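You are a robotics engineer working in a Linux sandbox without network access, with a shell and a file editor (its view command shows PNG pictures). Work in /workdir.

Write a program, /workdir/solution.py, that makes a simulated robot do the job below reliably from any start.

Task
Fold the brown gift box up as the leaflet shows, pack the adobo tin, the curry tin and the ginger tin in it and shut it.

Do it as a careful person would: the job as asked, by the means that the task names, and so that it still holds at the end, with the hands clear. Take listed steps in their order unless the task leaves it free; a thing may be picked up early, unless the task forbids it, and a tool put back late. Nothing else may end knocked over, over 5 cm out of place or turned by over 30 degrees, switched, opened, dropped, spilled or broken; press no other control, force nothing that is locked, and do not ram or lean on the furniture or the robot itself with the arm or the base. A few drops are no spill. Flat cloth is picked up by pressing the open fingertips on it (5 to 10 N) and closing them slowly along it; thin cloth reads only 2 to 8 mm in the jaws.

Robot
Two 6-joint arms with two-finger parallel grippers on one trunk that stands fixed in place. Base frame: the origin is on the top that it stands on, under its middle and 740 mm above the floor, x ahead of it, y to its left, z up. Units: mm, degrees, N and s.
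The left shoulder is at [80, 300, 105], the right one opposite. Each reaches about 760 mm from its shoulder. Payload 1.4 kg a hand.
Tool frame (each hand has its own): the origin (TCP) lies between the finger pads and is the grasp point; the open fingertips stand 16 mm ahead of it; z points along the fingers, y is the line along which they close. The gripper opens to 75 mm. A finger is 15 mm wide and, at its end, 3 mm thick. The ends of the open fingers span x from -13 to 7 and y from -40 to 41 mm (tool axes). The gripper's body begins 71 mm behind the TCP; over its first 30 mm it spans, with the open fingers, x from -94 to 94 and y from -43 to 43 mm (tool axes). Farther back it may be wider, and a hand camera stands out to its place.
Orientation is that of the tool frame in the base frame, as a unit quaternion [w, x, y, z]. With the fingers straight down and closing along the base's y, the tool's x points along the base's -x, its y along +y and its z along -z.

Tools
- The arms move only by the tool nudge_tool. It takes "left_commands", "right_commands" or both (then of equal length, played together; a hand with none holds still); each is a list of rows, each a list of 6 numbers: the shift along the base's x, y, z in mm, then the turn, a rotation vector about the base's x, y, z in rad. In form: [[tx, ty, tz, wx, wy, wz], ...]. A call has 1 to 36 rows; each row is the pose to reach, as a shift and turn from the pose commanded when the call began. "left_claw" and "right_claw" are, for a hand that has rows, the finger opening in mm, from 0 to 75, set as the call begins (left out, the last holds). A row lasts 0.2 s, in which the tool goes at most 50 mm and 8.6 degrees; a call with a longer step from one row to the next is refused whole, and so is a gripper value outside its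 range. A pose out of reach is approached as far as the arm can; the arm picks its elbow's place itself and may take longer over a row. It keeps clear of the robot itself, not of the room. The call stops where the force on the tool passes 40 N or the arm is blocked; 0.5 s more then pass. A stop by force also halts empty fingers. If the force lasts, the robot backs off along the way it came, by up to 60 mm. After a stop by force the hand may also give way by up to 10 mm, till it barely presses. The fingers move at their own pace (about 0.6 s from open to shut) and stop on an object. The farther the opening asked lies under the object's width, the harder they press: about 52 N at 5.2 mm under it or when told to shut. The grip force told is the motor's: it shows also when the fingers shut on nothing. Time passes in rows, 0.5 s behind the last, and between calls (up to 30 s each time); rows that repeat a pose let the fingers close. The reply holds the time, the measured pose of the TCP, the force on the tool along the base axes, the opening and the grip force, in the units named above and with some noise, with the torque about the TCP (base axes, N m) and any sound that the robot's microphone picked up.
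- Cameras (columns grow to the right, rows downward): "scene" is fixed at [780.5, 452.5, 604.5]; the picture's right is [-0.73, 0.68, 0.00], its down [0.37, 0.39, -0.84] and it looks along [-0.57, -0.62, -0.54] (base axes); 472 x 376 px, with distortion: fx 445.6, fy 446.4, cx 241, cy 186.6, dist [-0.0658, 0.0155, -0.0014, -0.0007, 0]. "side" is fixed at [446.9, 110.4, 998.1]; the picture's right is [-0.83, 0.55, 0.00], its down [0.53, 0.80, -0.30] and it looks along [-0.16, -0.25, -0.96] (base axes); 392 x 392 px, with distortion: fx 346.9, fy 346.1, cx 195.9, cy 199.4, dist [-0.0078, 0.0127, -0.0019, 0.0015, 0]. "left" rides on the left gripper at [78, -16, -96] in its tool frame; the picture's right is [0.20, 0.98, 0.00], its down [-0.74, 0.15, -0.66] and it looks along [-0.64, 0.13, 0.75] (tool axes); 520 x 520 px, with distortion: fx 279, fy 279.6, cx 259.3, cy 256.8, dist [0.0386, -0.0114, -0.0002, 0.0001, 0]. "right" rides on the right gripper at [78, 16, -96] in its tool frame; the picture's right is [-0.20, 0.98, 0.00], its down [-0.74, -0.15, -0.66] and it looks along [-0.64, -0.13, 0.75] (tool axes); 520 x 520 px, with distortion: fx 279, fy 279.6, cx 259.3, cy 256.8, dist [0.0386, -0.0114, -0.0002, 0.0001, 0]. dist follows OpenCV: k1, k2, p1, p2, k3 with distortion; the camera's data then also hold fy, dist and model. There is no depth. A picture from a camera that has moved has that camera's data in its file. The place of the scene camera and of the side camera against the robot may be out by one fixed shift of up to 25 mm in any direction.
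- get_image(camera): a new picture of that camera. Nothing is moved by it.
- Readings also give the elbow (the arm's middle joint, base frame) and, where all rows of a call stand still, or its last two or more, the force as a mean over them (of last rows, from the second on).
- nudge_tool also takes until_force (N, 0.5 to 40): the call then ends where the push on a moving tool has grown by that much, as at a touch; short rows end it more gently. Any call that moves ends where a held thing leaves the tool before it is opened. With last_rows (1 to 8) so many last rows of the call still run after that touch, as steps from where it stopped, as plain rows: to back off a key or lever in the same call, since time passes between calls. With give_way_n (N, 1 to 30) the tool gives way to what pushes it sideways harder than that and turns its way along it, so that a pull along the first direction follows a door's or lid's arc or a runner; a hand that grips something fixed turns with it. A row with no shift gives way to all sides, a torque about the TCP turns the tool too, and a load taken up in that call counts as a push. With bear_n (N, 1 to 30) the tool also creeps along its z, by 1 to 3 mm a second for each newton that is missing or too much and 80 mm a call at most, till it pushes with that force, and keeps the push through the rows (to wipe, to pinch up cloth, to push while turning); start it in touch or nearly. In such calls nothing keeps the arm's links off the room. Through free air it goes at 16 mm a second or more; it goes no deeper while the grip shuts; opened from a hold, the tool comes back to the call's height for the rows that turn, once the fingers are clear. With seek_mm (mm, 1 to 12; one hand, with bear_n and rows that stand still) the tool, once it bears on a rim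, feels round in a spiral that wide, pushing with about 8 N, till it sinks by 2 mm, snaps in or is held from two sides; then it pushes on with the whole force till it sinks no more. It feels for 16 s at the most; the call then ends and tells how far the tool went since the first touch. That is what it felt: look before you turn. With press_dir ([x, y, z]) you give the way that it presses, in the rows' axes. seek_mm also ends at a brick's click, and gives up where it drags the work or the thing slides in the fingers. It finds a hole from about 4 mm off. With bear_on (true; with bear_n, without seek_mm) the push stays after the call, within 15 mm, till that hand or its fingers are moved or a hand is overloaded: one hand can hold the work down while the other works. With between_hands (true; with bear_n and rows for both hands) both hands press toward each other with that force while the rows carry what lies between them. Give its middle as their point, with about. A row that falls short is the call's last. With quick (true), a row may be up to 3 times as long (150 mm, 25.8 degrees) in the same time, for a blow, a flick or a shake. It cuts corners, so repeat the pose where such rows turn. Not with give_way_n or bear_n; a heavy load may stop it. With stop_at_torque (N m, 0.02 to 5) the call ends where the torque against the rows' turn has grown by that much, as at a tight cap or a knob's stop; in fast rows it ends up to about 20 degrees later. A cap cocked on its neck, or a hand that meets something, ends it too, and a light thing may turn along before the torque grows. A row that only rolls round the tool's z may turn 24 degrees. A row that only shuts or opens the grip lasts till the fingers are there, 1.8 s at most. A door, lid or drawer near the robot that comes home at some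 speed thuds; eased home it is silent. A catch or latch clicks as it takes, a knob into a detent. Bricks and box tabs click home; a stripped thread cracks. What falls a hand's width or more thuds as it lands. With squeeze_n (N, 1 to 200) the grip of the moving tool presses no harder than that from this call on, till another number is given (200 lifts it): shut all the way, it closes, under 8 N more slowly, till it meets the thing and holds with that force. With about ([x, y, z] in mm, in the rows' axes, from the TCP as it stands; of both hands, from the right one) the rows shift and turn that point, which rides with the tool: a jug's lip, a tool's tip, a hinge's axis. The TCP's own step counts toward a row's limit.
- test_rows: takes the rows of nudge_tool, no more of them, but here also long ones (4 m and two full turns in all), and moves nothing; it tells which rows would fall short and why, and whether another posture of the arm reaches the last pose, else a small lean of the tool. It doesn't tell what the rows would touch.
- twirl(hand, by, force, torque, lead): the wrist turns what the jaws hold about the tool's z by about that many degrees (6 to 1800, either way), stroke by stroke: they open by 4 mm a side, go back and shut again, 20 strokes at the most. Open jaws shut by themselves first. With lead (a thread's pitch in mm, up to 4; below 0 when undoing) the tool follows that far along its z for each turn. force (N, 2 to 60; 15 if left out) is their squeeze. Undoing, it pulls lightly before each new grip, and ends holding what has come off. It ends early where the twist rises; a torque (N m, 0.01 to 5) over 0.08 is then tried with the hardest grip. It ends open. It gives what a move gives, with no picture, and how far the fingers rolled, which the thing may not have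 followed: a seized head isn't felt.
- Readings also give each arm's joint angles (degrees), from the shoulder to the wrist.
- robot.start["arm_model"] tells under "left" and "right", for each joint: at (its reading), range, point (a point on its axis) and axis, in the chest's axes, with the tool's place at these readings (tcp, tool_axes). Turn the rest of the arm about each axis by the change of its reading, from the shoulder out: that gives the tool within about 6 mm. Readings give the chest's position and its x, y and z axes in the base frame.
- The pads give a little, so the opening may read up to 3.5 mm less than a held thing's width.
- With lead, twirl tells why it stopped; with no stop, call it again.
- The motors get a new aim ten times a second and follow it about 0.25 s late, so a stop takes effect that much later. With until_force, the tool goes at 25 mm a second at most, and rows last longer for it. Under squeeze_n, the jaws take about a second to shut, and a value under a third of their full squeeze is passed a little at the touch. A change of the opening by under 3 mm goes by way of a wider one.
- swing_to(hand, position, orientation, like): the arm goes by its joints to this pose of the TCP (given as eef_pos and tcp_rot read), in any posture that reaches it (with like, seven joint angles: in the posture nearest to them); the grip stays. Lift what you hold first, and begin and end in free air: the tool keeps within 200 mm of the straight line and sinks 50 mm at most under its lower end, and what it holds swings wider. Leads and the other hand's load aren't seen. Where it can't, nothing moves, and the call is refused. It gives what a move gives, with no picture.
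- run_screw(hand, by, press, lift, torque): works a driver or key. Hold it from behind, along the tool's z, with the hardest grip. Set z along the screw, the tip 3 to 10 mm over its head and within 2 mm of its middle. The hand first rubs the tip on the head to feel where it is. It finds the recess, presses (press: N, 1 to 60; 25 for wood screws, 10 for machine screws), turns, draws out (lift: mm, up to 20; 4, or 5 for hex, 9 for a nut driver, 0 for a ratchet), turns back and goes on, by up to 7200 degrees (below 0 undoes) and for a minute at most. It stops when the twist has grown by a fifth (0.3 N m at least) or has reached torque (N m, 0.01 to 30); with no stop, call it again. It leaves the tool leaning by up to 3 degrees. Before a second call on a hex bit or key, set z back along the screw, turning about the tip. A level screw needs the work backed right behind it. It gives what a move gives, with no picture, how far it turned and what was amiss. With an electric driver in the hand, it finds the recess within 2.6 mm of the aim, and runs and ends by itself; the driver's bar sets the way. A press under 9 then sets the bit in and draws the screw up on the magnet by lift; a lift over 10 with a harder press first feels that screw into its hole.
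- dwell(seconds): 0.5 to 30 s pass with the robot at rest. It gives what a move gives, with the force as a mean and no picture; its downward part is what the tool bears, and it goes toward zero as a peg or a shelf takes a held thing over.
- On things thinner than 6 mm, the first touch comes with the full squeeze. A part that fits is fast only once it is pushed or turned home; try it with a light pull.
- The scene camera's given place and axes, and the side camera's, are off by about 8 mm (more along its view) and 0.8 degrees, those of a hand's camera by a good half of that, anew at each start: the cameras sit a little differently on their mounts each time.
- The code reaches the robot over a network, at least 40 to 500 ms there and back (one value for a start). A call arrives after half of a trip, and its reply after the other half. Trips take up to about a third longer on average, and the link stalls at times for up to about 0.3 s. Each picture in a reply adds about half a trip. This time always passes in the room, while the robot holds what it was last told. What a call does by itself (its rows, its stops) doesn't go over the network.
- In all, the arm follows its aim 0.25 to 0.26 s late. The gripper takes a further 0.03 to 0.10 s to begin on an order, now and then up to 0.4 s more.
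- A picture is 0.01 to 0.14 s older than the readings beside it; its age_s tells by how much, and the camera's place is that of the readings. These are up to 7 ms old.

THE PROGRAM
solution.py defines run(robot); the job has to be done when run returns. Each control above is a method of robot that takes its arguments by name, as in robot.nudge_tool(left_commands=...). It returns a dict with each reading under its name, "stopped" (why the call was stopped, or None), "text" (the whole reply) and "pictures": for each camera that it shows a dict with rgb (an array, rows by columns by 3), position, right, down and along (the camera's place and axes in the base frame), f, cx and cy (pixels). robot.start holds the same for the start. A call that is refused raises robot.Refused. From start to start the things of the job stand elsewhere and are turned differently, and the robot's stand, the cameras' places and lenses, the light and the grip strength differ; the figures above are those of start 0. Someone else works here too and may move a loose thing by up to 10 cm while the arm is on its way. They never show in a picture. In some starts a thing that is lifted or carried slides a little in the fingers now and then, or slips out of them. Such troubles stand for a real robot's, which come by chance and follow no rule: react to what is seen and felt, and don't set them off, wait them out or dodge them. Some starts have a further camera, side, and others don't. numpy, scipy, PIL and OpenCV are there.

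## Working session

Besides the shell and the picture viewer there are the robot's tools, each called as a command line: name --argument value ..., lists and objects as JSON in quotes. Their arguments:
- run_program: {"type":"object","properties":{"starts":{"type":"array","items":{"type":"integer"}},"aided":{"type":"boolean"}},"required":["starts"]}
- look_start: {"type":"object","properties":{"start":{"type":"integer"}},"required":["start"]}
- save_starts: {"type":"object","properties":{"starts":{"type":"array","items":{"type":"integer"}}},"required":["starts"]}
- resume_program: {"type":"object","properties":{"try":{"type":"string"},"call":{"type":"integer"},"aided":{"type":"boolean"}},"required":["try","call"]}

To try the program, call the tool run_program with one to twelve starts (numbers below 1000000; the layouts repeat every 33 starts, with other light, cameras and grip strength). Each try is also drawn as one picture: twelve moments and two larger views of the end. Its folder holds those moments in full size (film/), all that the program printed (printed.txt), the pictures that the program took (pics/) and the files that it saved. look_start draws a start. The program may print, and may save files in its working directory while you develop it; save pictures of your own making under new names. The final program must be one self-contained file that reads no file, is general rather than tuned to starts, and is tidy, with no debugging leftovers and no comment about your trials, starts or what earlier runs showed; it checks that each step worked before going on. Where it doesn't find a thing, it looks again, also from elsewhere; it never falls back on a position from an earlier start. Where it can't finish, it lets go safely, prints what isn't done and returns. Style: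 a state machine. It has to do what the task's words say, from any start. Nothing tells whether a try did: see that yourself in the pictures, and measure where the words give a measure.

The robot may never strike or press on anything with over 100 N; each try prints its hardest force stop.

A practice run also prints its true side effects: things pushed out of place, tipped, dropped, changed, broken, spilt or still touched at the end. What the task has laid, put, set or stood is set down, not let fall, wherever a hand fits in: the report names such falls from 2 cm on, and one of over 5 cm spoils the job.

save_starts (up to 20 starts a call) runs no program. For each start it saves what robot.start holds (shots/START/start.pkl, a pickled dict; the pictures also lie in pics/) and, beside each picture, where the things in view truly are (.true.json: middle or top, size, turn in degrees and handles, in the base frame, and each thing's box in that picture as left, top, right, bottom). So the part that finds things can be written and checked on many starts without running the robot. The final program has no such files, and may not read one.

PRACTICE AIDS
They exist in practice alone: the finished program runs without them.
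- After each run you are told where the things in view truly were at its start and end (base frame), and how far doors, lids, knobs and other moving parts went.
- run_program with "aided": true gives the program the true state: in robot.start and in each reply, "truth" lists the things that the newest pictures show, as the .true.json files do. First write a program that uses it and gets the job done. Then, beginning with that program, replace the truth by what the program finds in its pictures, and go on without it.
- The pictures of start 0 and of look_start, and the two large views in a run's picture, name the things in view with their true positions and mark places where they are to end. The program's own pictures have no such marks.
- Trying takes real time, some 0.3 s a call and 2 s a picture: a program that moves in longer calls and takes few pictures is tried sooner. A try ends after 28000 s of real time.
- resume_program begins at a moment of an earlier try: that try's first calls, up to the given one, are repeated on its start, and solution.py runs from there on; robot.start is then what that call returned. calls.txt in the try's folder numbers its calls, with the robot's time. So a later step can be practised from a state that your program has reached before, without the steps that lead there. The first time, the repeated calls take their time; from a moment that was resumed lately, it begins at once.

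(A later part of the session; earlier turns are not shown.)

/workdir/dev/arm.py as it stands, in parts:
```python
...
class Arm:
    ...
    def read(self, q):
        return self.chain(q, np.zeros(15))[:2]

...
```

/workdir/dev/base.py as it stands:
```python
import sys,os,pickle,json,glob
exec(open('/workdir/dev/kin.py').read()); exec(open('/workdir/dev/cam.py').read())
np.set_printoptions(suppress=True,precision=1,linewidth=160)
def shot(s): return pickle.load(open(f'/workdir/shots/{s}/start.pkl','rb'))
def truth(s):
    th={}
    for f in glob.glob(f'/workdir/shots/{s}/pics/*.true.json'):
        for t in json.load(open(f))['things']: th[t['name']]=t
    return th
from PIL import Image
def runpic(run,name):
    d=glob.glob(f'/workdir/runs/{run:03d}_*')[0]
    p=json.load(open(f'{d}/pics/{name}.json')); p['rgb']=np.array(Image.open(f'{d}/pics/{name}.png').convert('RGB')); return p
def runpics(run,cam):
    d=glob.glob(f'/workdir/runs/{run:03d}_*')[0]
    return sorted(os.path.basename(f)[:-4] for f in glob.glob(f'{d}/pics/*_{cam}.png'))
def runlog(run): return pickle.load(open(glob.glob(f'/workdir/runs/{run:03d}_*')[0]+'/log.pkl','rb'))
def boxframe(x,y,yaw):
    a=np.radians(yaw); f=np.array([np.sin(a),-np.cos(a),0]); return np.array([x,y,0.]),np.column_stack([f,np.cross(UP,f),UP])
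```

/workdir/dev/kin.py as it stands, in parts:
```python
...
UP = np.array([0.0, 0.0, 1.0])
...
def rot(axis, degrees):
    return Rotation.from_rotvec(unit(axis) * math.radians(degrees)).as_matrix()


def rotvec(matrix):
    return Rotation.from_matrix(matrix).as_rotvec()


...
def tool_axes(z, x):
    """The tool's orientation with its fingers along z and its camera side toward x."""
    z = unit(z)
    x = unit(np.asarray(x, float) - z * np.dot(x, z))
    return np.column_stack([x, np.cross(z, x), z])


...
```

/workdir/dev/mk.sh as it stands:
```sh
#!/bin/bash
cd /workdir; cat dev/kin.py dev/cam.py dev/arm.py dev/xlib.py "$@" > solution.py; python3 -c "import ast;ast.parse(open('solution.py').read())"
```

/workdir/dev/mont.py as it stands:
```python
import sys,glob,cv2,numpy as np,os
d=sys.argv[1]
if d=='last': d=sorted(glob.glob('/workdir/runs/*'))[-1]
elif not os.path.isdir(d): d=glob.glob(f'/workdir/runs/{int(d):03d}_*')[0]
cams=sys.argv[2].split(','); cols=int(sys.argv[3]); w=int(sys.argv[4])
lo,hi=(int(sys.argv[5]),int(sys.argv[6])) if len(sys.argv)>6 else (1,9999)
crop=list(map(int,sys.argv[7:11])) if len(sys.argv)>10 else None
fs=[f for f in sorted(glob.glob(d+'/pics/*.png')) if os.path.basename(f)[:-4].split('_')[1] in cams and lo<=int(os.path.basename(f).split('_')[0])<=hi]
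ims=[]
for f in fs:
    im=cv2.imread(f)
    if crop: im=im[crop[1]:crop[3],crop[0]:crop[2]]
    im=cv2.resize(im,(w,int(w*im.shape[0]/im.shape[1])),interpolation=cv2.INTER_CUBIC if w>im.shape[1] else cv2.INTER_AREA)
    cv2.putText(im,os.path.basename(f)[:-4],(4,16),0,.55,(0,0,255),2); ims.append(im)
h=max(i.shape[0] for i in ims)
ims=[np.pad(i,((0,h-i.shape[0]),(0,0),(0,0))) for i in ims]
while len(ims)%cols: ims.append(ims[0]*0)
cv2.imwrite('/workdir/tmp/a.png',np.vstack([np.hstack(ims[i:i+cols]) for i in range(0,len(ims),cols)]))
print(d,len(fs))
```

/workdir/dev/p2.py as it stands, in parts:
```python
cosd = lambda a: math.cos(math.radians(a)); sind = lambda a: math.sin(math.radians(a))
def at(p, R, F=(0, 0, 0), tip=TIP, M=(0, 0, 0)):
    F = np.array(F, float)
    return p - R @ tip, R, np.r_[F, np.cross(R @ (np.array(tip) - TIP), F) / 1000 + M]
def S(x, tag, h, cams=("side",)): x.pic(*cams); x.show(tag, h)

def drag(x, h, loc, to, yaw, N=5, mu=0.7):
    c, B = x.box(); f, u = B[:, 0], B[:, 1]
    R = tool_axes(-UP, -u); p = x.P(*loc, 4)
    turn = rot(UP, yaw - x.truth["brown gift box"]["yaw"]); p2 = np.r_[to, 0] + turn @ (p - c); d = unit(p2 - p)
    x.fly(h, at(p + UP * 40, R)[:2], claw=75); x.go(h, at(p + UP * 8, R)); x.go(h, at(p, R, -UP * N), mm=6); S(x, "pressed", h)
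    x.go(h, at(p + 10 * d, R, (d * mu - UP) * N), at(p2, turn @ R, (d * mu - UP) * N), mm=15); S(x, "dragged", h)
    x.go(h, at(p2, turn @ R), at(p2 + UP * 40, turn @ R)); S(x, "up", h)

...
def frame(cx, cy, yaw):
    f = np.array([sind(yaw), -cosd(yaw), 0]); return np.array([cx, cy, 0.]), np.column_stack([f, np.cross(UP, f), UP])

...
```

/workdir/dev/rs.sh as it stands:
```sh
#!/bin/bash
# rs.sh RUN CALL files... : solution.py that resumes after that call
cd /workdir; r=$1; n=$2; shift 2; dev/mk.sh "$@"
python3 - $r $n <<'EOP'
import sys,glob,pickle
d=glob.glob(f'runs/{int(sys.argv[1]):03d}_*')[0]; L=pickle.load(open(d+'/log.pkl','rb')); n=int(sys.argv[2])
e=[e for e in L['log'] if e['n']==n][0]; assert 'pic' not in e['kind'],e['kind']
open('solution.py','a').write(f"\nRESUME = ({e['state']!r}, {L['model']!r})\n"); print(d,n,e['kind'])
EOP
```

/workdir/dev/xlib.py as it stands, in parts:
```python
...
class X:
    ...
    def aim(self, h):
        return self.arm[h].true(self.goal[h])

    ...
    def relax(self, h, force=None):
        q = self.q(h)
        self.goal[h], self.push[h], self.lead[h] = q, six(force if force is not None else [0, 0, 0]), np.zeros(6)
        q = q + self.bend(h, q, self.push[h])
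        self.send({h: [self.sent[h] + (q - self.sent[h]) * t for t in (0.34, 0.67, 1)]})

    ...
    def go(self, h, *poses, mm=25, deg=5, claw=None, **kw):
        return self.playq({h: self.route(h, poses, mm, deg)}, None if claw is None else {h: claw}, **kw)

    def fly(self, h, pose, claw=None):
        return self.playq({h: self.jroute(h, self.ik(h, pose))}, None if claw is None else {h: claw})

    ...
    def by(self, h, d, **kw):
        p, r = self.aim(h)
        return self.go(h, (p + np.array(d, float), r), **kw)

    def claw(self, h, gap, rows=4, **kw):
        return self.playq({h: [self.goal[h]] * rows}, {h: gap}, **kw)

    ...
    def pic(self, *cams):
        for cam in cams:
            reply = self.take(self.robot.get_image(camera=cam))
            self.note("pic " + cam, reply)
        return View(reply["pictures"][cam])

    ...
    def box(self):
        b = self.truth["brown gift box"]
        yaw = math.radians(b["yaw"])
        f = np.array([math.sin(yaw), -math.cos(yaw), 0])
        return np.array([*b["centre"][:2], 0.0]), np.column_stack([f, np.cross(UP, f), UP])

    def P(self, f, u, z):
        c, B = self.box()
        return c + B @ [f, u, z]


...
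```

View /workdir/tmp/a.png

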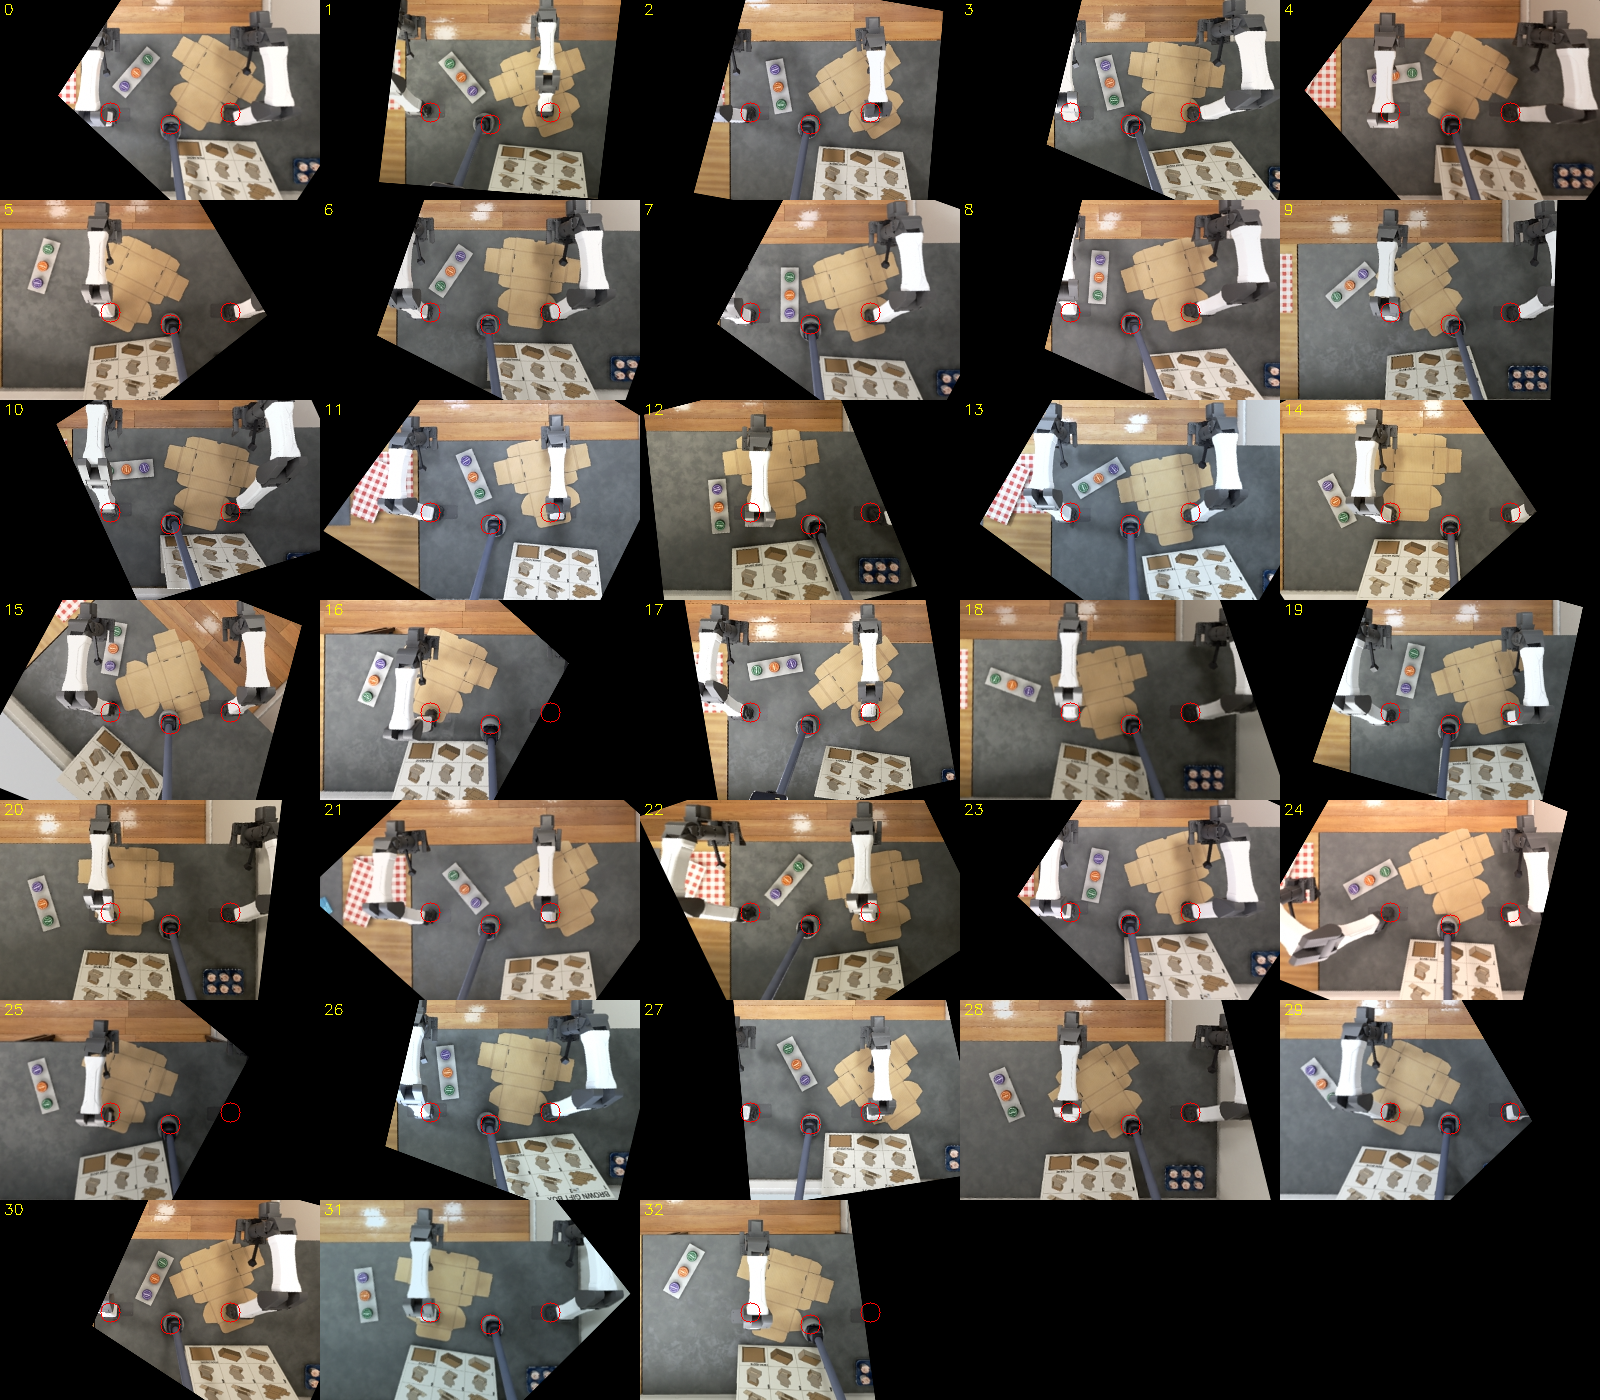

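```bash
cd /workdir; cat > dev/e15.py <<'EOF'
def rows(x, h, poses):
    p0, r0 = x.arm[h].read(x.sent[h])
    return [np.r_[p - p0, rotvec(r @ r0.T)].tolist() for p, r in poses]
def main(x):
    Rv = tool_axes(-UP, [-1, 0, 0])
    for y in (120, 100, 80, 60, 40):
        r = x.robot.test_rows(left_commands=rows(x, "left", [(np.array([330, y, 40.]), Rv)]), right_commands=rows(x, "right", [(np.array([330, -y, 40.]), Rv)]))
        print(y, r["text"][:600])
    print({k: v for k, v in r.items() if k not in ("text", "pictures")})
    ys = np.arange(-200, 100, 20.)
    r = x.robot.test_rows(left_commands=rows(x, "left", [(np.array([330, 100, 40.]), Rv)] * len(ys)), right_commands=rows(x, "right", [(np.array([330, y, 40.]), Rv) for y in ys]))
    print(r["text"][:1500])
EOF
dev/mk.sh dev/p2.py dev/e15.py
```

```text
(no output)
```

run_program --starts '[24]' --aided true

```text
start 24: the program ran to its end; ended at 1 s after 6 calls; force stops 0; side effects: none; picture: runs/032_start24/film.png
truly, at the start (base frame, mm): brown gift box middle [325.0, 6.0, 2.0], turned 112.0 degrees; adobo tin middle [277.0, 308.0, 17.0], turned 20.0 degrees; brown gift box inside top [321.0, 4.0, 3.0], turned 112.0 degrees; curry tin middle [234.0, 385.0, 17.0], turned 29.0 degrees; ginger tin middle [192.0, 462.0, 17.0], turned 38.0 degrees; brown gift box left inner wall middle [401.0, -187.0, 2.0], turned to 0.0 degrees (shut 90.0, open 0.0); brown gift box left wall top middle [388.0, -154.0, 2.0], turned to 0.0 degrees (shut 90.0, open 0.0); brown gift box left outer wall middle [375.0, -121.0, 2.0], turned to 0.0 degrees (shut 90.0, open 0.0); brown gift box left back ear middle [284.0, -149.0, 2.0], turned to 0.0 degrees (shut 90.0, open 0.0); brown gift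 box left front ear middle [461.0, -79.0, 2.0], turned to -0.0 degrees (shut 90.0, open 0.0); white tin board middle [234.0, 385.0, 4.0], turned 29.0 degrees; brown gift box left lid wing middle [189.0, -173.0, 2.0], turned to 0.0 degrees (shut 90.0, open 0.0); brown gift box back wall middle [235.0, -30.0, 2.0], turned to -0.0 degrees (shut 90.0, open 0.0); brown gift box front wall middle [414.0, 41.0, 2.0], turned to 0.0 degrees (shut 90.0, open 0.0); brown gift box lid middle [147.0, -65.0, 2.0], turned to -0.0 degrees (shut 90.0, open 0.0); brown gift box tuck flap middle [62.0, -99.0, 2.0], turned to -0.0 degrees (shut 90.0, open 0.0)
truly, at the end (base frame, mm): brown gift box middle [325.0, 6.0, 2.0], turned 112.0 degrees; adobo tin middle [277.0, 308.0, 17.0], turned 20.0 degrees; brown gift box inside top [321.0, 4.0, 3.0], turned 112.0 degrees; curry tin middle [234.0, 385.0, 17.0], turned 29.0 degrees; ginger tin middle [192.0, 462.0, 17.0], turned 38.0 degrees; brown gift box left inner wall middle [401.0, -187.0, 2.0], turned to 0.0 degrees (shut 90.0, open 0.0); brown gift box left wall top middle [388.0, -154.0, 2.0], turned to 0.0 degrees (shut 90.0, open 0.0); brown gift box left outer wall middle [375.0, -121.0, 2.0], turned to 0.0 degrees (shut 90.0, open 0.0); brown gift box left back ear middle [284.0, -149.0, 2.0], turned to 0.0 degrees (shut 90.0, open 0.0); brown gift box left front ear middle [461.0, -79.0, 2.0], turned to -0.0 degrees (shut 90.0, open 0.0); white tin board middle [234.0, 385.0, 4.0], turned 29.0 degrees; brown gift box left lid wing middle [189.0, -173.0, 2.0], turned to 0.0 degrees (shut 90.0, open 0.0); brown gift box back wall middle [235.0, -30.0, 2.0], turned to -0.0 degrees (shut 90.0, open 0.0); brown gift box front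 wall middle [414.0, 41.0, 2.0], turned to 0.0 degrees (shut 90.0, open 0.0); brown gift box lid middle [147.0, -65.0, 2.0], turned to -0.0 degrees (shut 90.0, open 0.0); brown gift box tuck flap middle [62.0, -99.0, 2.0], turned to -0.0 degrees (shut 90.0, open 0.0)
truly, parts that move: brown gift box left inner wall turns from 90 (shut) to 0 (open) degrees: 0 at the start, 0 to 0 on the way, 0 at the end; brown gift box left wall top turns from 90 (shut) to 0 (open) degrees: 0 at the start, 0 to 0 on the way, 0 at the end; brown gift box left outer wall turns from 90 (shut) to 0 (open) degrees: 0 at the start, 0 to 0 on the way, 0 at the end; brown gift box left back ear turns from 90 (shut) to 0 (open) degrees: 0 at the start, 0 to 0 on the way, 0 at the end; brown gift box left front ear turns from 90 (shut) to 0 (open) degrees: -0 at the start, -0 to -0 on the way, -0 at the end; brown gift box left lid wing turns from 90 (shut) to 0 (open) degrees: 0 at the start, 0 to 0 on the way, 0 at the end; brown gift box back wall turns from 90 (shut) to 0 (open) degrees: -0 at the start, -0 to -0 on the way, -0 at the end; brown gift box front wall turns from 90 (shut) to 0 (open) degrees: 0 at the start, 0 to 0 on the way, 0 at the end
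name': 'ginger tin', 'centre': [192.0, 462.0, 17.0], 'size': [51.0, 51.0, 18.0], 'yaw': 38.0, 'tilt': 0, 'foot_top_z': [8.0, 26.0]}, {'name': 'brown gift box left inner wall', 'centre': [401.0, -187.0, 2.0], 'handles': [[410.0, -209.0, 2.0]], 'moves': 'turns', 'axis': [-0.93, -0.37, 0.0], 'pivot': [389.0, -157.0, 2.0], 'now': 0.0, 'shut_open': [90.0, 0.0]}, {'name': 'brown gift box left wall top', 'centre': [388.0, -154.0, 2.0], 'moves': 'turns', 'axis': [-0.93, -0.37, 0.0], 'pivot': [387.0, -151.0, 2.0], 'now': 0.0, 'shut_open': [90.0, 0.0]}, {'name': 'brown gift box left outer wall', 'centre': [375.0, -121.0, 2.0], 'moves': 'turns', 'axis': [-0.93, -0.37, 0.0], 'pivot': [363.0, -90.0, 2.0], 'now': 0.0, 'shut_open': [90.0, 0.0]}, {'name': 'brown gift box left back ear', 'centre': [284.0, -149.0, 2.0], 'handles': [[296.0, -169.0, 2.0]], 'moves': 'turns', 'axis': [-0.93, -0.37, 0.0], 'pivot': [271.0, -123.0, 2.0], 'now': 0.0, 'shut_open': [90.0, 0.0]}, {'name': 'brown gift box left front ear', 'centre': [461.0, -79.0, 2.0], 'handles': [[466.0, -102.0, 2.0]], 'moves': 'turns', 'axis': [-0.93, -0.37, 0.0], 'pivot': [452.0, -51.0, 2.0], 'now': -0.0, 'shut_open': [90.0, 0.0]}, {'name': 'white tin board', 'centre': [234.0, 385.0, 4.0], 'size': [90.0, 270.0, 8.0], 'yaw': 29.0, 'tilt': 0, 'foot_top_z': [0.0, 8.0]}, {'name': 'brown gift box left lid wing', 'centre': [189.0, -173.0, 2.0], 'handles': [[185.0, -200.0, 2.0]], 'moves': 'turns', 'axis': [-0.93, -0.37, 0.0], 'pivot': [182.0, -150.0, 2.0], 'now': 0.0, 'shut_open': [90.0, 0.0]}, {'name': 'brown gift box back wall', 'centre': [235.0, -30.0, 2.0], 'moves': 'turns', 'axis': [-0.37, 0.93, 0.0], 'pivot': [265.0, -18.0, 2.0], 'now': -0.0, 'shut_open': [90.0, 0.0]}, {'name': 'brown gift box front wall', 'centre': [414.0, 41.0, 2.0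], 'moves': 'turns', 'axis': [0.37, -0.93, 0.0], 'pivot': [384.0, 29.0, 2.0], 'now': 0.0, 'shut_open': [90.0, 0.0]}, {'name': 'brown gift box lid', 'centre': [147.0, -65.0, 2.0], 'moves': 'turns', 'axis': [-0.37, 0.93, 0.0], 'pivot': [205.0, -42.0, 2.0], 'now': -0.0, 'shut_open': [90.0, 0.0]}, {'name': 'brown gift box tuck flap', 'centre': [62.0, -99.0, 2.0], 'handles': [[42.0, -106.0, 2.0]], 'moves': 'turns', 'axis': [-0.37, 0.93, 0.0], 'pivot': [89.0, -88.0, 2.0], 'now': -0.0, 'shut_open': [90.0, 0.0]}]}
right hand would fall short: row 9, 10, 11, 12, 13, 14, 15 (row 9: the arm would meet the other arm; short by 12.0 mm and 0.0 degrees; another posture of the arm reaches the last pose)
```

```bash
cd /workdir; grep -a -o "^[0-9]* .\{0,10\}\|.\{0,12\}would.\{0,260\}" runs/032_start24/printed.txt | cut -c1-300; head -c 400 runs/032_start24/printed.txt
```

```text
120 every row 
100 every row 
80 every row 
60 left hand 
would fall short: row 1 (row 1: the arm would meet the other arm; short by 14.0 mm and 0.0 degrees; another posture of the arm reaches the last pose)
40 left hand 
would fall short: row 1 (row 1: the arm would meet the other arm; short by 49.0 mm and 0.0 degrees; another posture of the arm reaches the last pose)
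right hand would fall short: row 1 (row 1: the arm would meet the other arm; short by 21.0 mm and 0.0 degrees; another posture of the arm reaches the last pose)
 'left hand would fall short': 'row 1 (row 1: the arm would meet the other arm; short by 49.0 mm and 0.0 degrees; another posture of the arm reaches the last pose)', 'right hand would fall short': 'row 1 (row 1: the arm would meet the other arm; short by 21.0 mm and 0.0 degree
right hand would fall short: row 9, 10, 11, 12, 13, 14, 15 (row 9: the arm would meet the other arm; short by 12.0 mm and 0.0 degrees; another posture of the arm reaches the last pose)
120 every row is in reach
100 every row is in reach
80 every row is in reach
60 left hand would fall short: row 1 (row 1: the arm would meet the other arm; short by 14.0 mm and 0.0 degrees; another posture of the arm reaches the last pose)
40 left hand would fall short: row 1 (row 1: the arm would meet the other arm; short by 49.0 mm and 0.0 degrees; another posture of the arm reaches the last pos
```

```bash
cd /workdir
cat > dev/e16.py <<'EOF'
def span2(x, h, hinge, out, tilts, a=8, sq=8, N=12, side=1, L=60, deg=7, t0=0):
    al = np.cross(UP, out)
    def T(t, z, n, gap=75):
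        R = tool_axes(-UP * cosd(t) + out * sind(t), side * al)
        s = -np.sign(R[:, 1] @ out)
        return at(hinge - out * a + UP * z, R, -UP * n, (0, s * (gap / 2), 16))
    x.fly(h, T(0, 50, 0)[:2], claw=75); x.go(h, T(t0, 14, 0)); x.go(h, T(t0, 5, 0), T(t0, 3, N), mm=5)
    S(x, "press", h, ("side", h))
    x.go(h, T(t0, 3, N, L + a), claw=0, squeeze_n=sq, hold=1)
    for t in tilts:
        x.go(h, T(t, 3, N, L + a), deg=deg, hold=1); S(x, f"tilt{t}", h, ("side", h))
    x.go(h, T(t, 3, N, 75), claw=75)
    x.go(h, T(t, 3, 0), T(10, 70, 0), deg=7); S(x, "off", h)
def main(x):
    x.pic("side"); h = "right"
    x.by(h, [0, 0, 30]); c, B = x.box()
    span2(x, h, x.P(88, -100, 0), -B[:, 1], (20, 45), side=1)
    span2(x, h, x.P(88, 100, 0), B[:, 1], (40,), side=1, sq=5)
EOF
dev/rs.sh 18 13 dev/p2.py dev/e16.py
```

```text
runs/018_start24 13 nudge
```

resume_program --try "018_start24" --call 13 --aided true

```text
start 24: the program ran to its end; ended at 25 s after 2 calls; force stops 0; side effects: none; picture: runs/033_start24/film.png
truly, at the start (base frame, mm): brown gift box middle [325.0, 6.0, 2.0], turned 112.0 degrees; adobo tin middle [277.0, 308.0, 17.0], turned 20.0 degrees; brown gift box inside top [321.0, 4.0, 3.0], turned 112.0 degrees; curry tin middle [234.0, 385.0, 17.0], turned 29.0 degrees; ginger tin middle [192.0, 462.0, 17.0], turned 38.0 degrees; brown gift box left inner wall middle [401.0, -187.0, 2.0], turned to 0.0 degrees (shut 90.0, open 0.0); brown gift box left wall top middle [388.0, -154.0, 2.0], turned to 0.0 degrees (shut 90.0, open 0.0); brown gift box left outer wall middle [375.0, -121.0, 2.0], turned to 0.0 degrees (shut 90.0, open 0.0); brown gift box left back ear middle [284.0, -149.0, 2.0],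 turned to 0.0 degrees (shut 90.0, open 0.0); brown gift box left front ear middle [461.0, -79.0, 2.0], turned to -0.0 degrees (shut 90.0, open 0.0); white tin board middle [234.0, 385.0, 4.0], turned 29.0 degrees; brown gift box left lid wing middle [189.0, -173.0, 2.0], turned to 0.0 degrees (shut 90.0, open 0.0); brown gift box back wall middle [235.0, -30.0, 2.0], turned to -0.0 degrees (shut 90.0, open 0.0); brown gift box front wall middle [414.0, 41.0, 2.0], turned to 0.0 degrees (shut 90.0, open 0.0); brown gift box lid middle [147.0, -65.0, 2.0], turned to -0.0 degrees (shut 90.0, open 0.0); brown gift box tuck flap middle [62.0, -99.0, 2.0], turned to -0.0 degrees (shut 90.0, open 0.0)
truly, at the end (base frame, mm): brown gift box middle [311.0, -145.0, 2.0], turned 94.0 degrees; adobo tin middle [277.0, 308.0, 17.0], turned 20.0 degrees; brown gift box inside top [307.0, -146.0, 3.0], turned 94.0 degrees; curry tin middle [234.0, 385.0, 17.0], turned 29.0 degrees; ginger tin middle [192.0, 462.0, 17.0], turned 38.0 degrees; brown gift box left inner wall middle [324.0, -352.0, 2.0], turned to 0.0 degrees (shut 90.0, open 0.0); brown gift box left wall top middle [322.0, -317.0, 2.0], turned to 0.0 degrees (shut 90.0, open 0.0); brown gift box left outer wall middle [320.0, -281.0, 2.0], turned to -0.0 degrees (shut 90.0, open 0.0); brown gift box left front ear middle [414.0, -268.0, 2.0], turned to 0.0 degrees (shut 90.0, open 0.0); brown gift box left back ear middle [224.0, -280.0, 2.0], turned to 0.1 degrees (shut 90.0, open 0.0); white tin board middle [234.0, 385.0, 4.0], turned 29.0 degrees; brown gift box left lid wing middle [126.0, -274.0, 2.0], turned to 0.1 degrees (shut 90.0, open 0.0); brown gift box front wall middle [407.0, -139.0, 2.0], turned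 to 0.2 degrees (shut 90.0, open 0.0); brown gift box back wall middle [215.0, -151.0, 2.0], turned to -0.0 degrees (shut 90.0, open 0.0); brown gift box lid middle [120.0, -157.0, 2.0], turned to 0.0 degrees (shut 90.0, open 0.0); brown gift box tuck flap middle [29.0, -163.0, 2.0], turned to 0.0 degrees (shut 90.0, open 0.0)
truly, parts that move: brown gift box left inner wall turns from 90 (shut) to 0 (open) degrees: 0 at the start, 0 to 0 on the way, 0 at the end; brown gift box left wall top turns from 90 (shut) to 0 (open) degrees: 0 at the start, 0 to 0 on the way, 0 at the end; brown gift box left outer wall turns from 90 (shut) to 0 (open) degrees: 0 at the start, 0 to 0 on the way, -0 at the end; brown gift box left back ear turns from 90 (shut) to 0 (open) degrees: 0 at the start, 0 to 0.1 on the way, 0.1 at the end; brown gift box left front ear turns from 90 (shut) to 0 (open) degrees: -0 at the start, -0 to -0 on the way, 0 at the end; brown gift box left lid wing turns from 90 (shut) to 0 (open) degrees: 0 at the start, 0 to 0.1 on the way, 0.1 at the end; brown gift box back wall turns from 90 (shut) to 0 (open) degrees: -0 at the start, -0 to -0 on the way, -0 at the end; brown gift box front wall turns from 90 (shut) to 0 (open) degrees: 0 at the start, 0 to 0.2 on the way, 0.2 at the end
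UNREACHABLE right [ 407.8 -268.    66. ] z=[ 0. -0. -1.] q=[   3.5    5.6  112.4   59.1   86.5 -178. ] room=-60.0
```

```bash
cd /workdir; sed -i 's/(20, 45), side=1)/(20, 45), side=-1)/' dev/e16.py; dev/rs.sh 18 13 dev/p2.py dev/e16.py
```

```text
runs/018_start24 13 nudge
```

resume_program --try "018_start24" --call 13 --aided true

```text
start 24: the program ran to its end; ended at 58 s after 29 calls; force stops 0; side effects: none; picture: runs/034_start24/film.png
truly, at the start (base frame, mm): brown gift box middle [325.0, 6.0, 2.0], turned 112.0 degrees; adobo tin middle [277.0, 308.0, 17.0], turned 20.0 degrees; brown gift box inside top [321.0, 4.0, 3.0], turned 112.0 degrees; curry tin middle [234.0, 385.0, 17.0], turned 29.0 degrees; ginger tin middle [192.0, 462.0, 17.0], turned 38.0 degrees; brown gift box left inner wall middle [401.0, -187.0, 2.0], turned to 0.0 degrees (shut 90.0, open 0.0); brown gift box left wall top middle [388.0, -154.0, 2.0], turned to 0.0 degrees (shut 90.0, open 0.0); brown gift box left outer wall middle [375.0, -121.0, 2.0], turned to 0.0 degrees (shut 90.0, open 0.0); brown gift box left back ear middle [284.0, -149.0, 2.0], turned to 0.0 degrees (shut 90.0, open 0.0); brown gift box left front ear middle [461.0, -79.0, 2.0], turned to -0.0 degrees (shut 90.0, open 0.0); white tin board middle [234.0, 385.0, 4.0], turned 29.0 degrees; brown gift box left lid wing middle [189.0, -173.0, 2.0], turned to 0.0 degrees (shut 90.0, open 0.0); brown gift box back wall middle [235.0, -30.0, 2.0], turned to -0.0 degrees (shut 90.0, open 0.0); brown gift box front wall middle [414.0, 41.0, 2.0], turned to 0.0 degrees (shut 90.0, open 0.0); brown gift box lid middle [147.0, -65.0, 2.0], turned to -0.0 degrees (shut 90.0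, open 0.0); brown gift box tuck flap middle [62.0, -99.0, 2.0], turned to -0.0 degrees (shut 90.0, open 0.0)
truly, at the end (base frame, mm): brown gift box middle [315.0, -149.0, 2.0], turned 93.0 degrees; adobo tin middle [277.0, 308.0, 17.0], turned 20.0 degrees; brown gift box inside top [311.0, -149.0, 3.0], turned 93.0 degrees; curry tin middle [234.0, 385.0, 17.0], turned 29.0 degrees; ginger tin middle [192.0, 462.0, 17.0], turned 38.0 degrees; brown gift box right front ear middle [405.0, -16.0, 2.0], turned to 0.7 degrees (shut 90.0, open 0.0); brown gift box right outer wall middle [309.0, -13.0, 2.0], turned to 0.0 degrees (shut 90.0, open 0.0); brown gift box right wall top middle [308.0, 23.0, 2.0], turned to -0.0 degrees (shut 90.0, open 0.0); brown gift box front wall middle [412.0, -144.0, 2.0], turned to 0.0 degrees (shut 90.0, open 0.0); brown gift box right inner wall middle [306.0, 58.0, 2.0], turned to -0.0 degrees (shut 90.0, open 0.0); brown gift box right back ear middle [214.0, -25.0, 2.0], turned to 0.0 degrees (shut 90.0, open 0.0); brown gift box back wall middle [219.0, -153.0, 2.0], turned to -0.0 degrees (shut 90.0, open 0.0); white tin board middle [234.0, 385.0, 4.0], turned 29.0 degrees; brown gift box left front ear middle [417.0, -273.0, 2.0], turned to 0.7 degrees (shut 90.0, open 0.0); brown gift box left outer wall middle [322.0, -285.0, 2.0], turned to -0.0 degrees (shut 90.0, open 0.0); brown gift box right lid wing middle [118.0, -42.0, 2.0], turned to 0.2 degrees (shut 90.0, open 0.0)
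truly, parts that move: brown gift box left inner wall turns from 90 (shut) to 0 (open) degrees: 0 at the start, 0 to 0 on the way, 0 at the end; brown gift box left wall top turns from 90 (shut) to 0 (open) degrees: 0 at the start, 0 to 0 on the way, 0 at the end; brown gift box left outer wall turns from 90 (shut) to 0 (open) degrees: 0 at the start, 0 to 0.1 on the way, -0 at the end; brown gift box left back ear turns from 90 (shut) to 0 (open) degrees: 0 at the start, 0 to 0.1 on the way, 0.1 at the end; brown gift box left front ear turns from 90 (shut) to 0 (open) degrees: -0 at the start, -0 to 0.7 on the way, 0.7 at the end; brown gift box left lid wing turns from 90 (shut) to 0 (open) degrees: 0 at the start, 0 to 0.1 on the way, 0.1 at the end; brown gift box back wall turns from 90 (shut) to 0 (open) degrees: -0 at the start, -0.1 to -0 on the way, -0 at the end; brown gift box front wall turns from 90 (shut) to 0 (open) degrees: 0 at the start, 0 to 0.2 on the way, 0 at the end
20 press r tip=[  86.3 -129.8    3.5] err=[-1.7 -0.3  0.5] rot=[-0.  0. -0.] gap=75 box 311,-145,2 y94 t0 
24 tilt20 r tip=[  88.  -113.5   12.1] err=[-0.4  4.8 -2.5] rot=[ 1.  0. -0.] gap=44 box 313,-149,2 y93 t0 lfe=1
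27 tilt45 r tip=[ 88.3 -97.1  10.1] err=[  0.1   8.7 -16.9] rot=[ 2. -0. -1.] gap=11 box 315,-152,2 y92 t0 lfe=1
30 off r tip=[  88.2 -120.6   73.8] err=[-1.5 -0.9 -2.7] rot=[-0.  0. -0.] gap=75 box 314,-151,2 y92 t0 lfe=1
35 press r tip=[ 83.  129.3   2.9] err=[-4.  -0.2 -0.1] rot=[-0.  1.  0.] gap=75 box 314,-151,2 y92 t0 lfe=1
39 tilt40 r tip=[ 86.5 102.5  15.6] err=[ -1.8 -12.   -9.3] rot=[-3. -0. -0.] gap=32 box 315,-149,2 y93 t0 lfe=1 rfe=1
42 off r tip=[ 86.  125.3  77. ] err=[-2.1 -0.2  0.5] rot=[-0.  0. -0.] gap=75 box 315,-149,2 y93 t0 lfe=1 rfe=1
```

```bash
cd /workdir; rm -f tmp/a.png; python3 dev/mont.py last right 3 500
```

```text
/workdir/runs/034_start24 5
```

View /workdir/tmp/a.png

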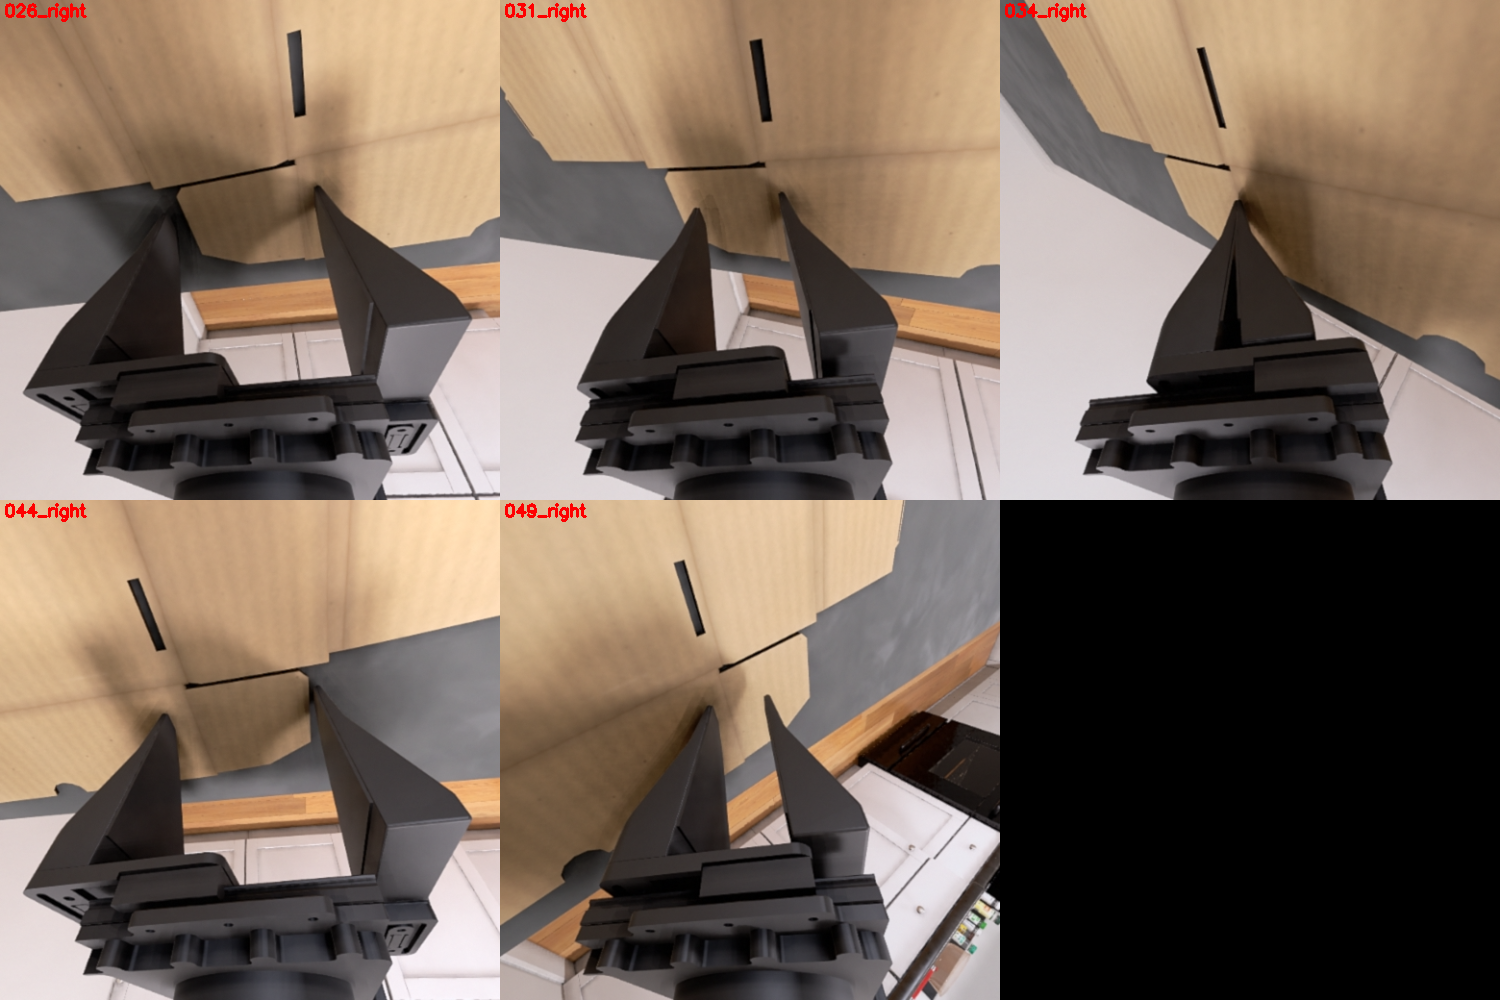

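```bash
cd /workdir; python3 - <<'EOF'
s=open('dev/e16.py').read()
s=s.replace('x.go(h, T(t0, 3, N, L + a), claw=0, squeeze_n=sq, hold=1)','x.go(h, T(t0, 3, N, L + a), claw=0, squeeze_n=sq, hold=3); S(x, "shut", h)')
s=s.replace('(20, 45), side=-1)','(20, 45), side=-1, t0=-4, sq=10)').replace('(40,), side=1, sq=5)','(40,), side=1, sq=6, t0=-4)').replace('S(x, "press", h, ("side", h))','S(x, "press", h)').replace('S(x, f"tilt{t}", h, ("side", h))','S(x, f"tilt{t}", h)')
open('dev/e16.py','w').write(s)
EOF
dev/rs.sh 18 13 dev/p2.py dev/e16.py
```

```text
runs/018_start24 13 nudge
```

resume_program --try "018_start24" --call 13 --aided true

```text
start 24: the program ran to its end; ended at 58 s after 26 calls; force stops 0; side effects: none; picture: runs/035_start24/film.png
truly, at the start (base frame, mm): brown gift box middle [325.0, 6.0, 2.0], turned 112.0 degrees; adobo tin middle [277.0, 308.0, 17.0], turned 20.0 degrees; brown gift box inside top [321.0, 4.0, 3.0], turned 112.0 degrees; curry tin middle [234.0, 385.0, 17.0], turned 29.0 degrees; ginger tin middle [192.0, 462.0, 17.0], turned 38.0 degrees; brown gift box left inner wall middle [401.0, -187.0, 2.0], turned to 0.0 degrees (shut 90.0, open 0.0); brown gift box left wall top middle [388.0, -154.0, 2.0], turned to 0.0 degrees (shut 90.0, open 0.0); brown gift box left outer wall middle [375.0, -121.0, 2.0], turned to 0.0 degrees (shut 90.0, open 0.0); brown gift box left back ear middle [284.0, -149.0, 2.0], turned to 0.0 degrees (shut 90.0, open 0.0); brown gift box left front ear middle [461.0, -79.0, 2.0], turned to -0.0 degrees (shut 90.0, open 0.0); white tin board middle [234.0, 385.0, 4.0], turned 29.0 degrees; brown gift box left lid wing middle [189.0, -173.0, 2.0], turned to 0.0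 degrees (shut 90.0, open 0.0); brown gift box back wall middle [235.0, -30.0, 2.0], turned to -0.0 degrees (shut 90.0, open 0.0); brown gift box front wall middle [414.0, 41.0, 2.0], turned to 0.0 degrees (shut 90.0, open 0.0); brown gift box lid middle [147.0, -65.0, 2.0], turned to -0.0 degrees (shut 90.0, open 0.0); brown gift box tuck flap middle [62.0, -99.0, 2.0], turned to -0.0 degrees (shut 90.0, open 0.0)
truly, at the end (base frame, mm): brown gift box middle [313.0, -148.0, 2.0], turned 93.0 degrees; adobo tin middle [277.0, 308.0, 17.0], turned 20.0 degrees; brown gift box inside top [309.0, -149.0, 3.0], turned 93.0 degrees; curry tin middle [234.0, 385.0, 17.0], turned 29.0 degrees; ginger tin middle [192.0, 462.0, 17.0], turned 38.0 degrees; brown gift box right front ear middle [401.0, -14.0, 2.0], turned to 0.1 degrees (shut 90.0, open 0.0); brown gift box right outer wall middle [305.0, -13.0, 2.0], turned to 0.0 degrees (shut 90.0, open 0.0); brown gift box right wall top middle [303.0, 23.0, 2.0], turned to -0.1 degrees (shut 90.0, open 0.0); brown gift box right inner wall middle [301.0, 58.0, 2.0], turned to -0.0 degrees (shut 90.0, open 0.0); brown gift box front wall middle [409.0, -143.0, 2.0], turned to 0.0 degrees (shut 90.0, open 0.0); brown gift box right back ear middle [210.0, -26.0, 2.0], turned to 0.0 degrees (shut 90.0, open 0.0); brown gift box back wall middle [217.0, -154.0, 2.0], turned to -0.0 degrees (shut 90.0, open 0.0); white tin board middle [234.0, 385.0, 4.0], turned 29.0 degrees; brown gift box left front ear middle [416.0, -271.0, 4.0], turned to 4.2 degrees (shut 90.0, open 0.0); brown gift box left outer wall middle [321.0, -284.0, 2.0], turned to 0.0 degrees (shut 90.0, open 0.0); brown gift box right lid wing middle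 [114.0, -44.0, 2.0], turned to 0.2 degrees (shut 90.0, open 0.0)
truly, parts that move: brown gift box left inner wall turns from 90 (shut) to 0 (open) degrees: 0 at the start, 0 to 0 on the way, 0 at the end; brown gift box left wall top turns from 90 (shut) to 0 (open) degrees: 0 at the start, 0 to 0 on the way, 0 at the end; brown gift box left outer wall turns from 90 (shut) to 0 (open) degrees: 0 at the start, 0 to 0.1 on the way, 0 at the end; brown gift box left back ear turns from 90 (shut) to 0 (open) degrees: 0 at the start, 0 to 0.1 on the way, 0.1 at the end; brown gift box left front ear turns from 90 (shut) to 0 (open) degrees: -0 at the start, -0 to 4.2 on the way, 4.2 at the end; brown gift box left lid wing turns from 90 (shut) to 0 (open) degrees: 0 at the start, 0 to 0.1 on the way, 0.1 at the end; brown gift box back wall turns from 90 (shut) to 0 (open) degrees: -0 at the start, -0 to -0 on the way, -0 at the end; brown gift box front wall turns from 90 (shut) to 0 (open) degrees: 0 at the start, 0 to 0.2 on the way, 0 at the end
19 press r tip=[  87.3 -131.5    3.3] err=[-0.7 -2.1  2.9] rot=[-1.  0.  0.] gap=74 box 311,-145,2 y94 t0 
21 shut r tip=[  89.  -126.4    2.7] err=[-0.4 -5.1  2.1] rot=[-2. -0.  0.] gap=61 box 312,-148,2 y93 t0 
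23 tilt20 r tip=[  88.4 -121.3   13.2] err=[ 0.1 -1.  -1.4] rot=[-1.  0. -0.] gap=46 box 313,-147,2 y93 t0 lfe=1
25 tilt45 r tip=[  87.8 -103.7   10.5] err=[  0.5   4.6 -16.5] rot=[ 2. -0. -1.] gap=15 box 314,-151,2 y93 t0 lfe=4
28 off r tip=[  87.5 -125.4   74. ] err=[-1.9 -1.1 -2.5] rot=[-0.  0.  0.] gap=75 box 312,-148,2 y93 t0 lfe=4
32 press r tip=[ 86.3 128.8   2.5] err=[-1.2 -0.6  2.1] rot=[ 1.  1. -1.] gap=74 box 312,-148,2 y93 t0 lfe=4
34 shut r tip=[ 87.1 130.6   3.1] err=[0.6 4.7 2.5] rot=[ 2.  0. -1.] gap=66 box 313,-148,2 y93 t0 lfe=4
36 tilt40 r tip=[ 86.8 110.8  16.4] err=[ 0.1 -7.3 -8.4] rot=[-2. -0. -0.] gap=36 box 313,-148,2 y93 t0 lfe=4
39 off r tip=[ 84.8 128.6  76.5] err=[-1.7 -0.3 -0. ] rot=[ 0.  0. -0.] gap=75 box 313,-148,2 y93 t0 lfe=4
```

```bash
cd /workdir
cat > tmp/free.py <<'EOF'
exec(open('dev/base.py').read())
for s in range(33):
    t=truth(s); b=t.get('white tin board'); bx=t['brown gift box']
    if b is None: print(s,'no board'); continue
    a=np.radians(b['yaw']); ex=np.array([np.cos(a),np.sin(a)]); ey=np.array([-ex[1],ex[0]]); c=np.array(b['centre'][:2])
    pts=np.array([c+ex*i+ey*j for i in np.linspace(-45,45,10) for j in np.linspace(-135,135,28)])
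    out=[]
    for x0 in (260,300,340,380,420):
        m=abs(pts[:,0]-x0)<74
        out.append(int(pts[m,1].min()) if m.any() else 999)
    print(s,'box',[int(v) for v in bx['centre'][:2]],int(bx['yaw']),'board',c.astype(int),int(b['yaw']),'xrange',int(pts[:,0].min()),int(pts[:,0].max()),'ymin at x0',out)
EOF
python3 tmp/free.py
```

```text
0 box [286, -243] 59 board [276 170] 49 xrange 144 407 ymin at x0 [60, 47, 47, 47, 47]
1 box [246, -264] 110 board [229 114] 130 xrange 96 361 ymin at x0 [24, 57, 89, 121, 153]
2 box [234, -229] 122 board [196 150] -80 xrange 55 336 ymin at x0 [103, 110, 116, 123, 999]
3 box [278, -218] 81 board [216 120] -76 xrange 74 357 ymin at x0 [67, 77, 87, 96, 106]
4 box [281, -108] 61 board [235 278] 8 xrange 171 298 ymin at x0 [138, 140, 146, 999, 999]
5 no board
6 box [292, -232] 83 board [263 179] -124 xrange 125 400 ymin at x0 [77, 66, 66, 66, 66]
7 box [250, -202] 107 board [167 100] 89 xrange 31 302 ymin at x0 [52, 52, 52, 999, 999]
8 box [268, -195] 106 board [225 160] -94 xrange 87 362 ymin at x0 [107, 105, 105, 105, 105]
9 box [244, 203] 123 board [207 524] -140 xrange 85 328 ymin at x0 [391, 391, 398, 436, 999]
10 box [271, -209] 76 board [259 224] -175 xrange 202 315 ymin at x0 [85, 86, 89, 93, 999]
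11 box [300, -229] 102 board [240 115] -68 xrange 97 382 ymin at x0 [45, 63, 78, 93, 112]
12 no board
13 box [227, -177] 102 board [248 159] -148 xrange 138 357 ymin at x0 [20, 20, 20, 36, 63]
14 no board
15 box [215, -47] 18 board [358 279] 80 xrange 217 498 ymin at x0 [239, 232, 225, 216, 211]
16 no board
17 box [271, -230] 127 board [295 161] -169 xrange 225 364 ymin at x0 [19, 19, 19, 25, 35]
18 no board
19 box [288, -154] 107 board [290 192] 77 xrange 148 431 ymin at x0 [135, 126, 117, 117, 117]
20 no board
21 box [260, -312] 117 board [198 120] 129 xrange 64 331 ymin at x0 [56, 88, 119, 151, 999]
22 box [230, -318] 101 board [228 104] 50 xrange 95 360 ymin at x0 [-17, -17, -17, -9, 36]
23 box [294, -226] 107 board [225 164] -101 xrange 83 366 ymin at x0 [97, 94, 94, 94, 94]
24 box [325, 6] 112 board [234 385] 29 xrange 129 338 ymin at x0 [245, 245, 249, 274, 999]
25 no board
26 box [300, -200] 79 board [251 195] -84 xrange 112 389 ymin at x0 [143, 147, 151, 155, 160]
27 box [265, -307] 125 board [297  72] 119 xrange 157 436 ymin at x0 [-32, -18, 5, 30, 49]
28 no board
29 no board
30 box [260, -222] 112 board [220  94] 65 xrange 78 361 ymin at x0 [-3, -3, -3, -3, 50]
31 no board
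32 no board
```

```bash
cd /workdir
cat > dev/e17.py <<'EOF'
def earpose(c, B, sg, e, sk, w=0, r=38, a=30, lift=0, F=(0, 0, 0), M=(0, 0, 0), shift=0):
    f, u = B[:, 0], B[:, 1]; W = rot(u, -w); o = sg * u
    d = W @ (o * cosd(e) + UP * sind(e)); al = W @ f
    p = c + 64 * f + 2 * UP + al * a + o * (100 + shift) + d * r + UP * lift
    R = tool_axes(-d * cosd(sk) + al * sind(sk), -al)
    return at(p, R, B @ np.array(F, float), (0, 0, 0), B @ np.array(M, float))
def main(x):
    x.pic("side"); h = "right"; sg = -1; sk = 10
    x.by(h, [0, 0, 30])
    drag(x, h, (-20, 0), (425, -217), 93, N=14)
    c, B = x.box()
    x.fly(h, earpose(c, B, sg, 45, sk, shift=45, lift=70)[:2], claw=60)
    x.go(h, earpose(c, B, sg, 45, sk, shift=45, lift=-6), earpose(c, B, sg, 45, sk, lift=-4), mm=12); S(x, "under", h, ("side", "scene", h))
    x.go(h, earpose(c, B, sg, 45, sk), claw=0, squeeze_n=200, hold=4); S(x, "grip", h, ("side", "scene", h))
    c2, B2 = frame(345, -230, 90)
    x.go(h, earpose(c, B, sg, 70, sk, lift=6), earpose(c2, B2, sg, 90, sk, lift=6), earpose(c2, B2, sg, 90, sk, F=(0, 0, -2)), mm=15); S(x, "back", h, ("side", "scene"))
    for w in (35, 70):
        x.go(h, *[earpose(c2, B2, sg, 90, sk, v, F=(0, 0, -3), M=(0, -0.3, 0)) for v in (w - 18, w)], mm=15); S(x, f"w{w}", h, ("side", "scene"))
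    x.relax(h); x.claw(h, 30)
    p, R = x.aim(h); x.go(h, (p - R[:, 2] * 50 + UP * 20, R)); S(x, "off", h, ("side", "scene"))
EOF
dev/rs.sh 25 21 dev/p2.py dev/e17.py
```

```text
runs/025_start24 21 nudge
```

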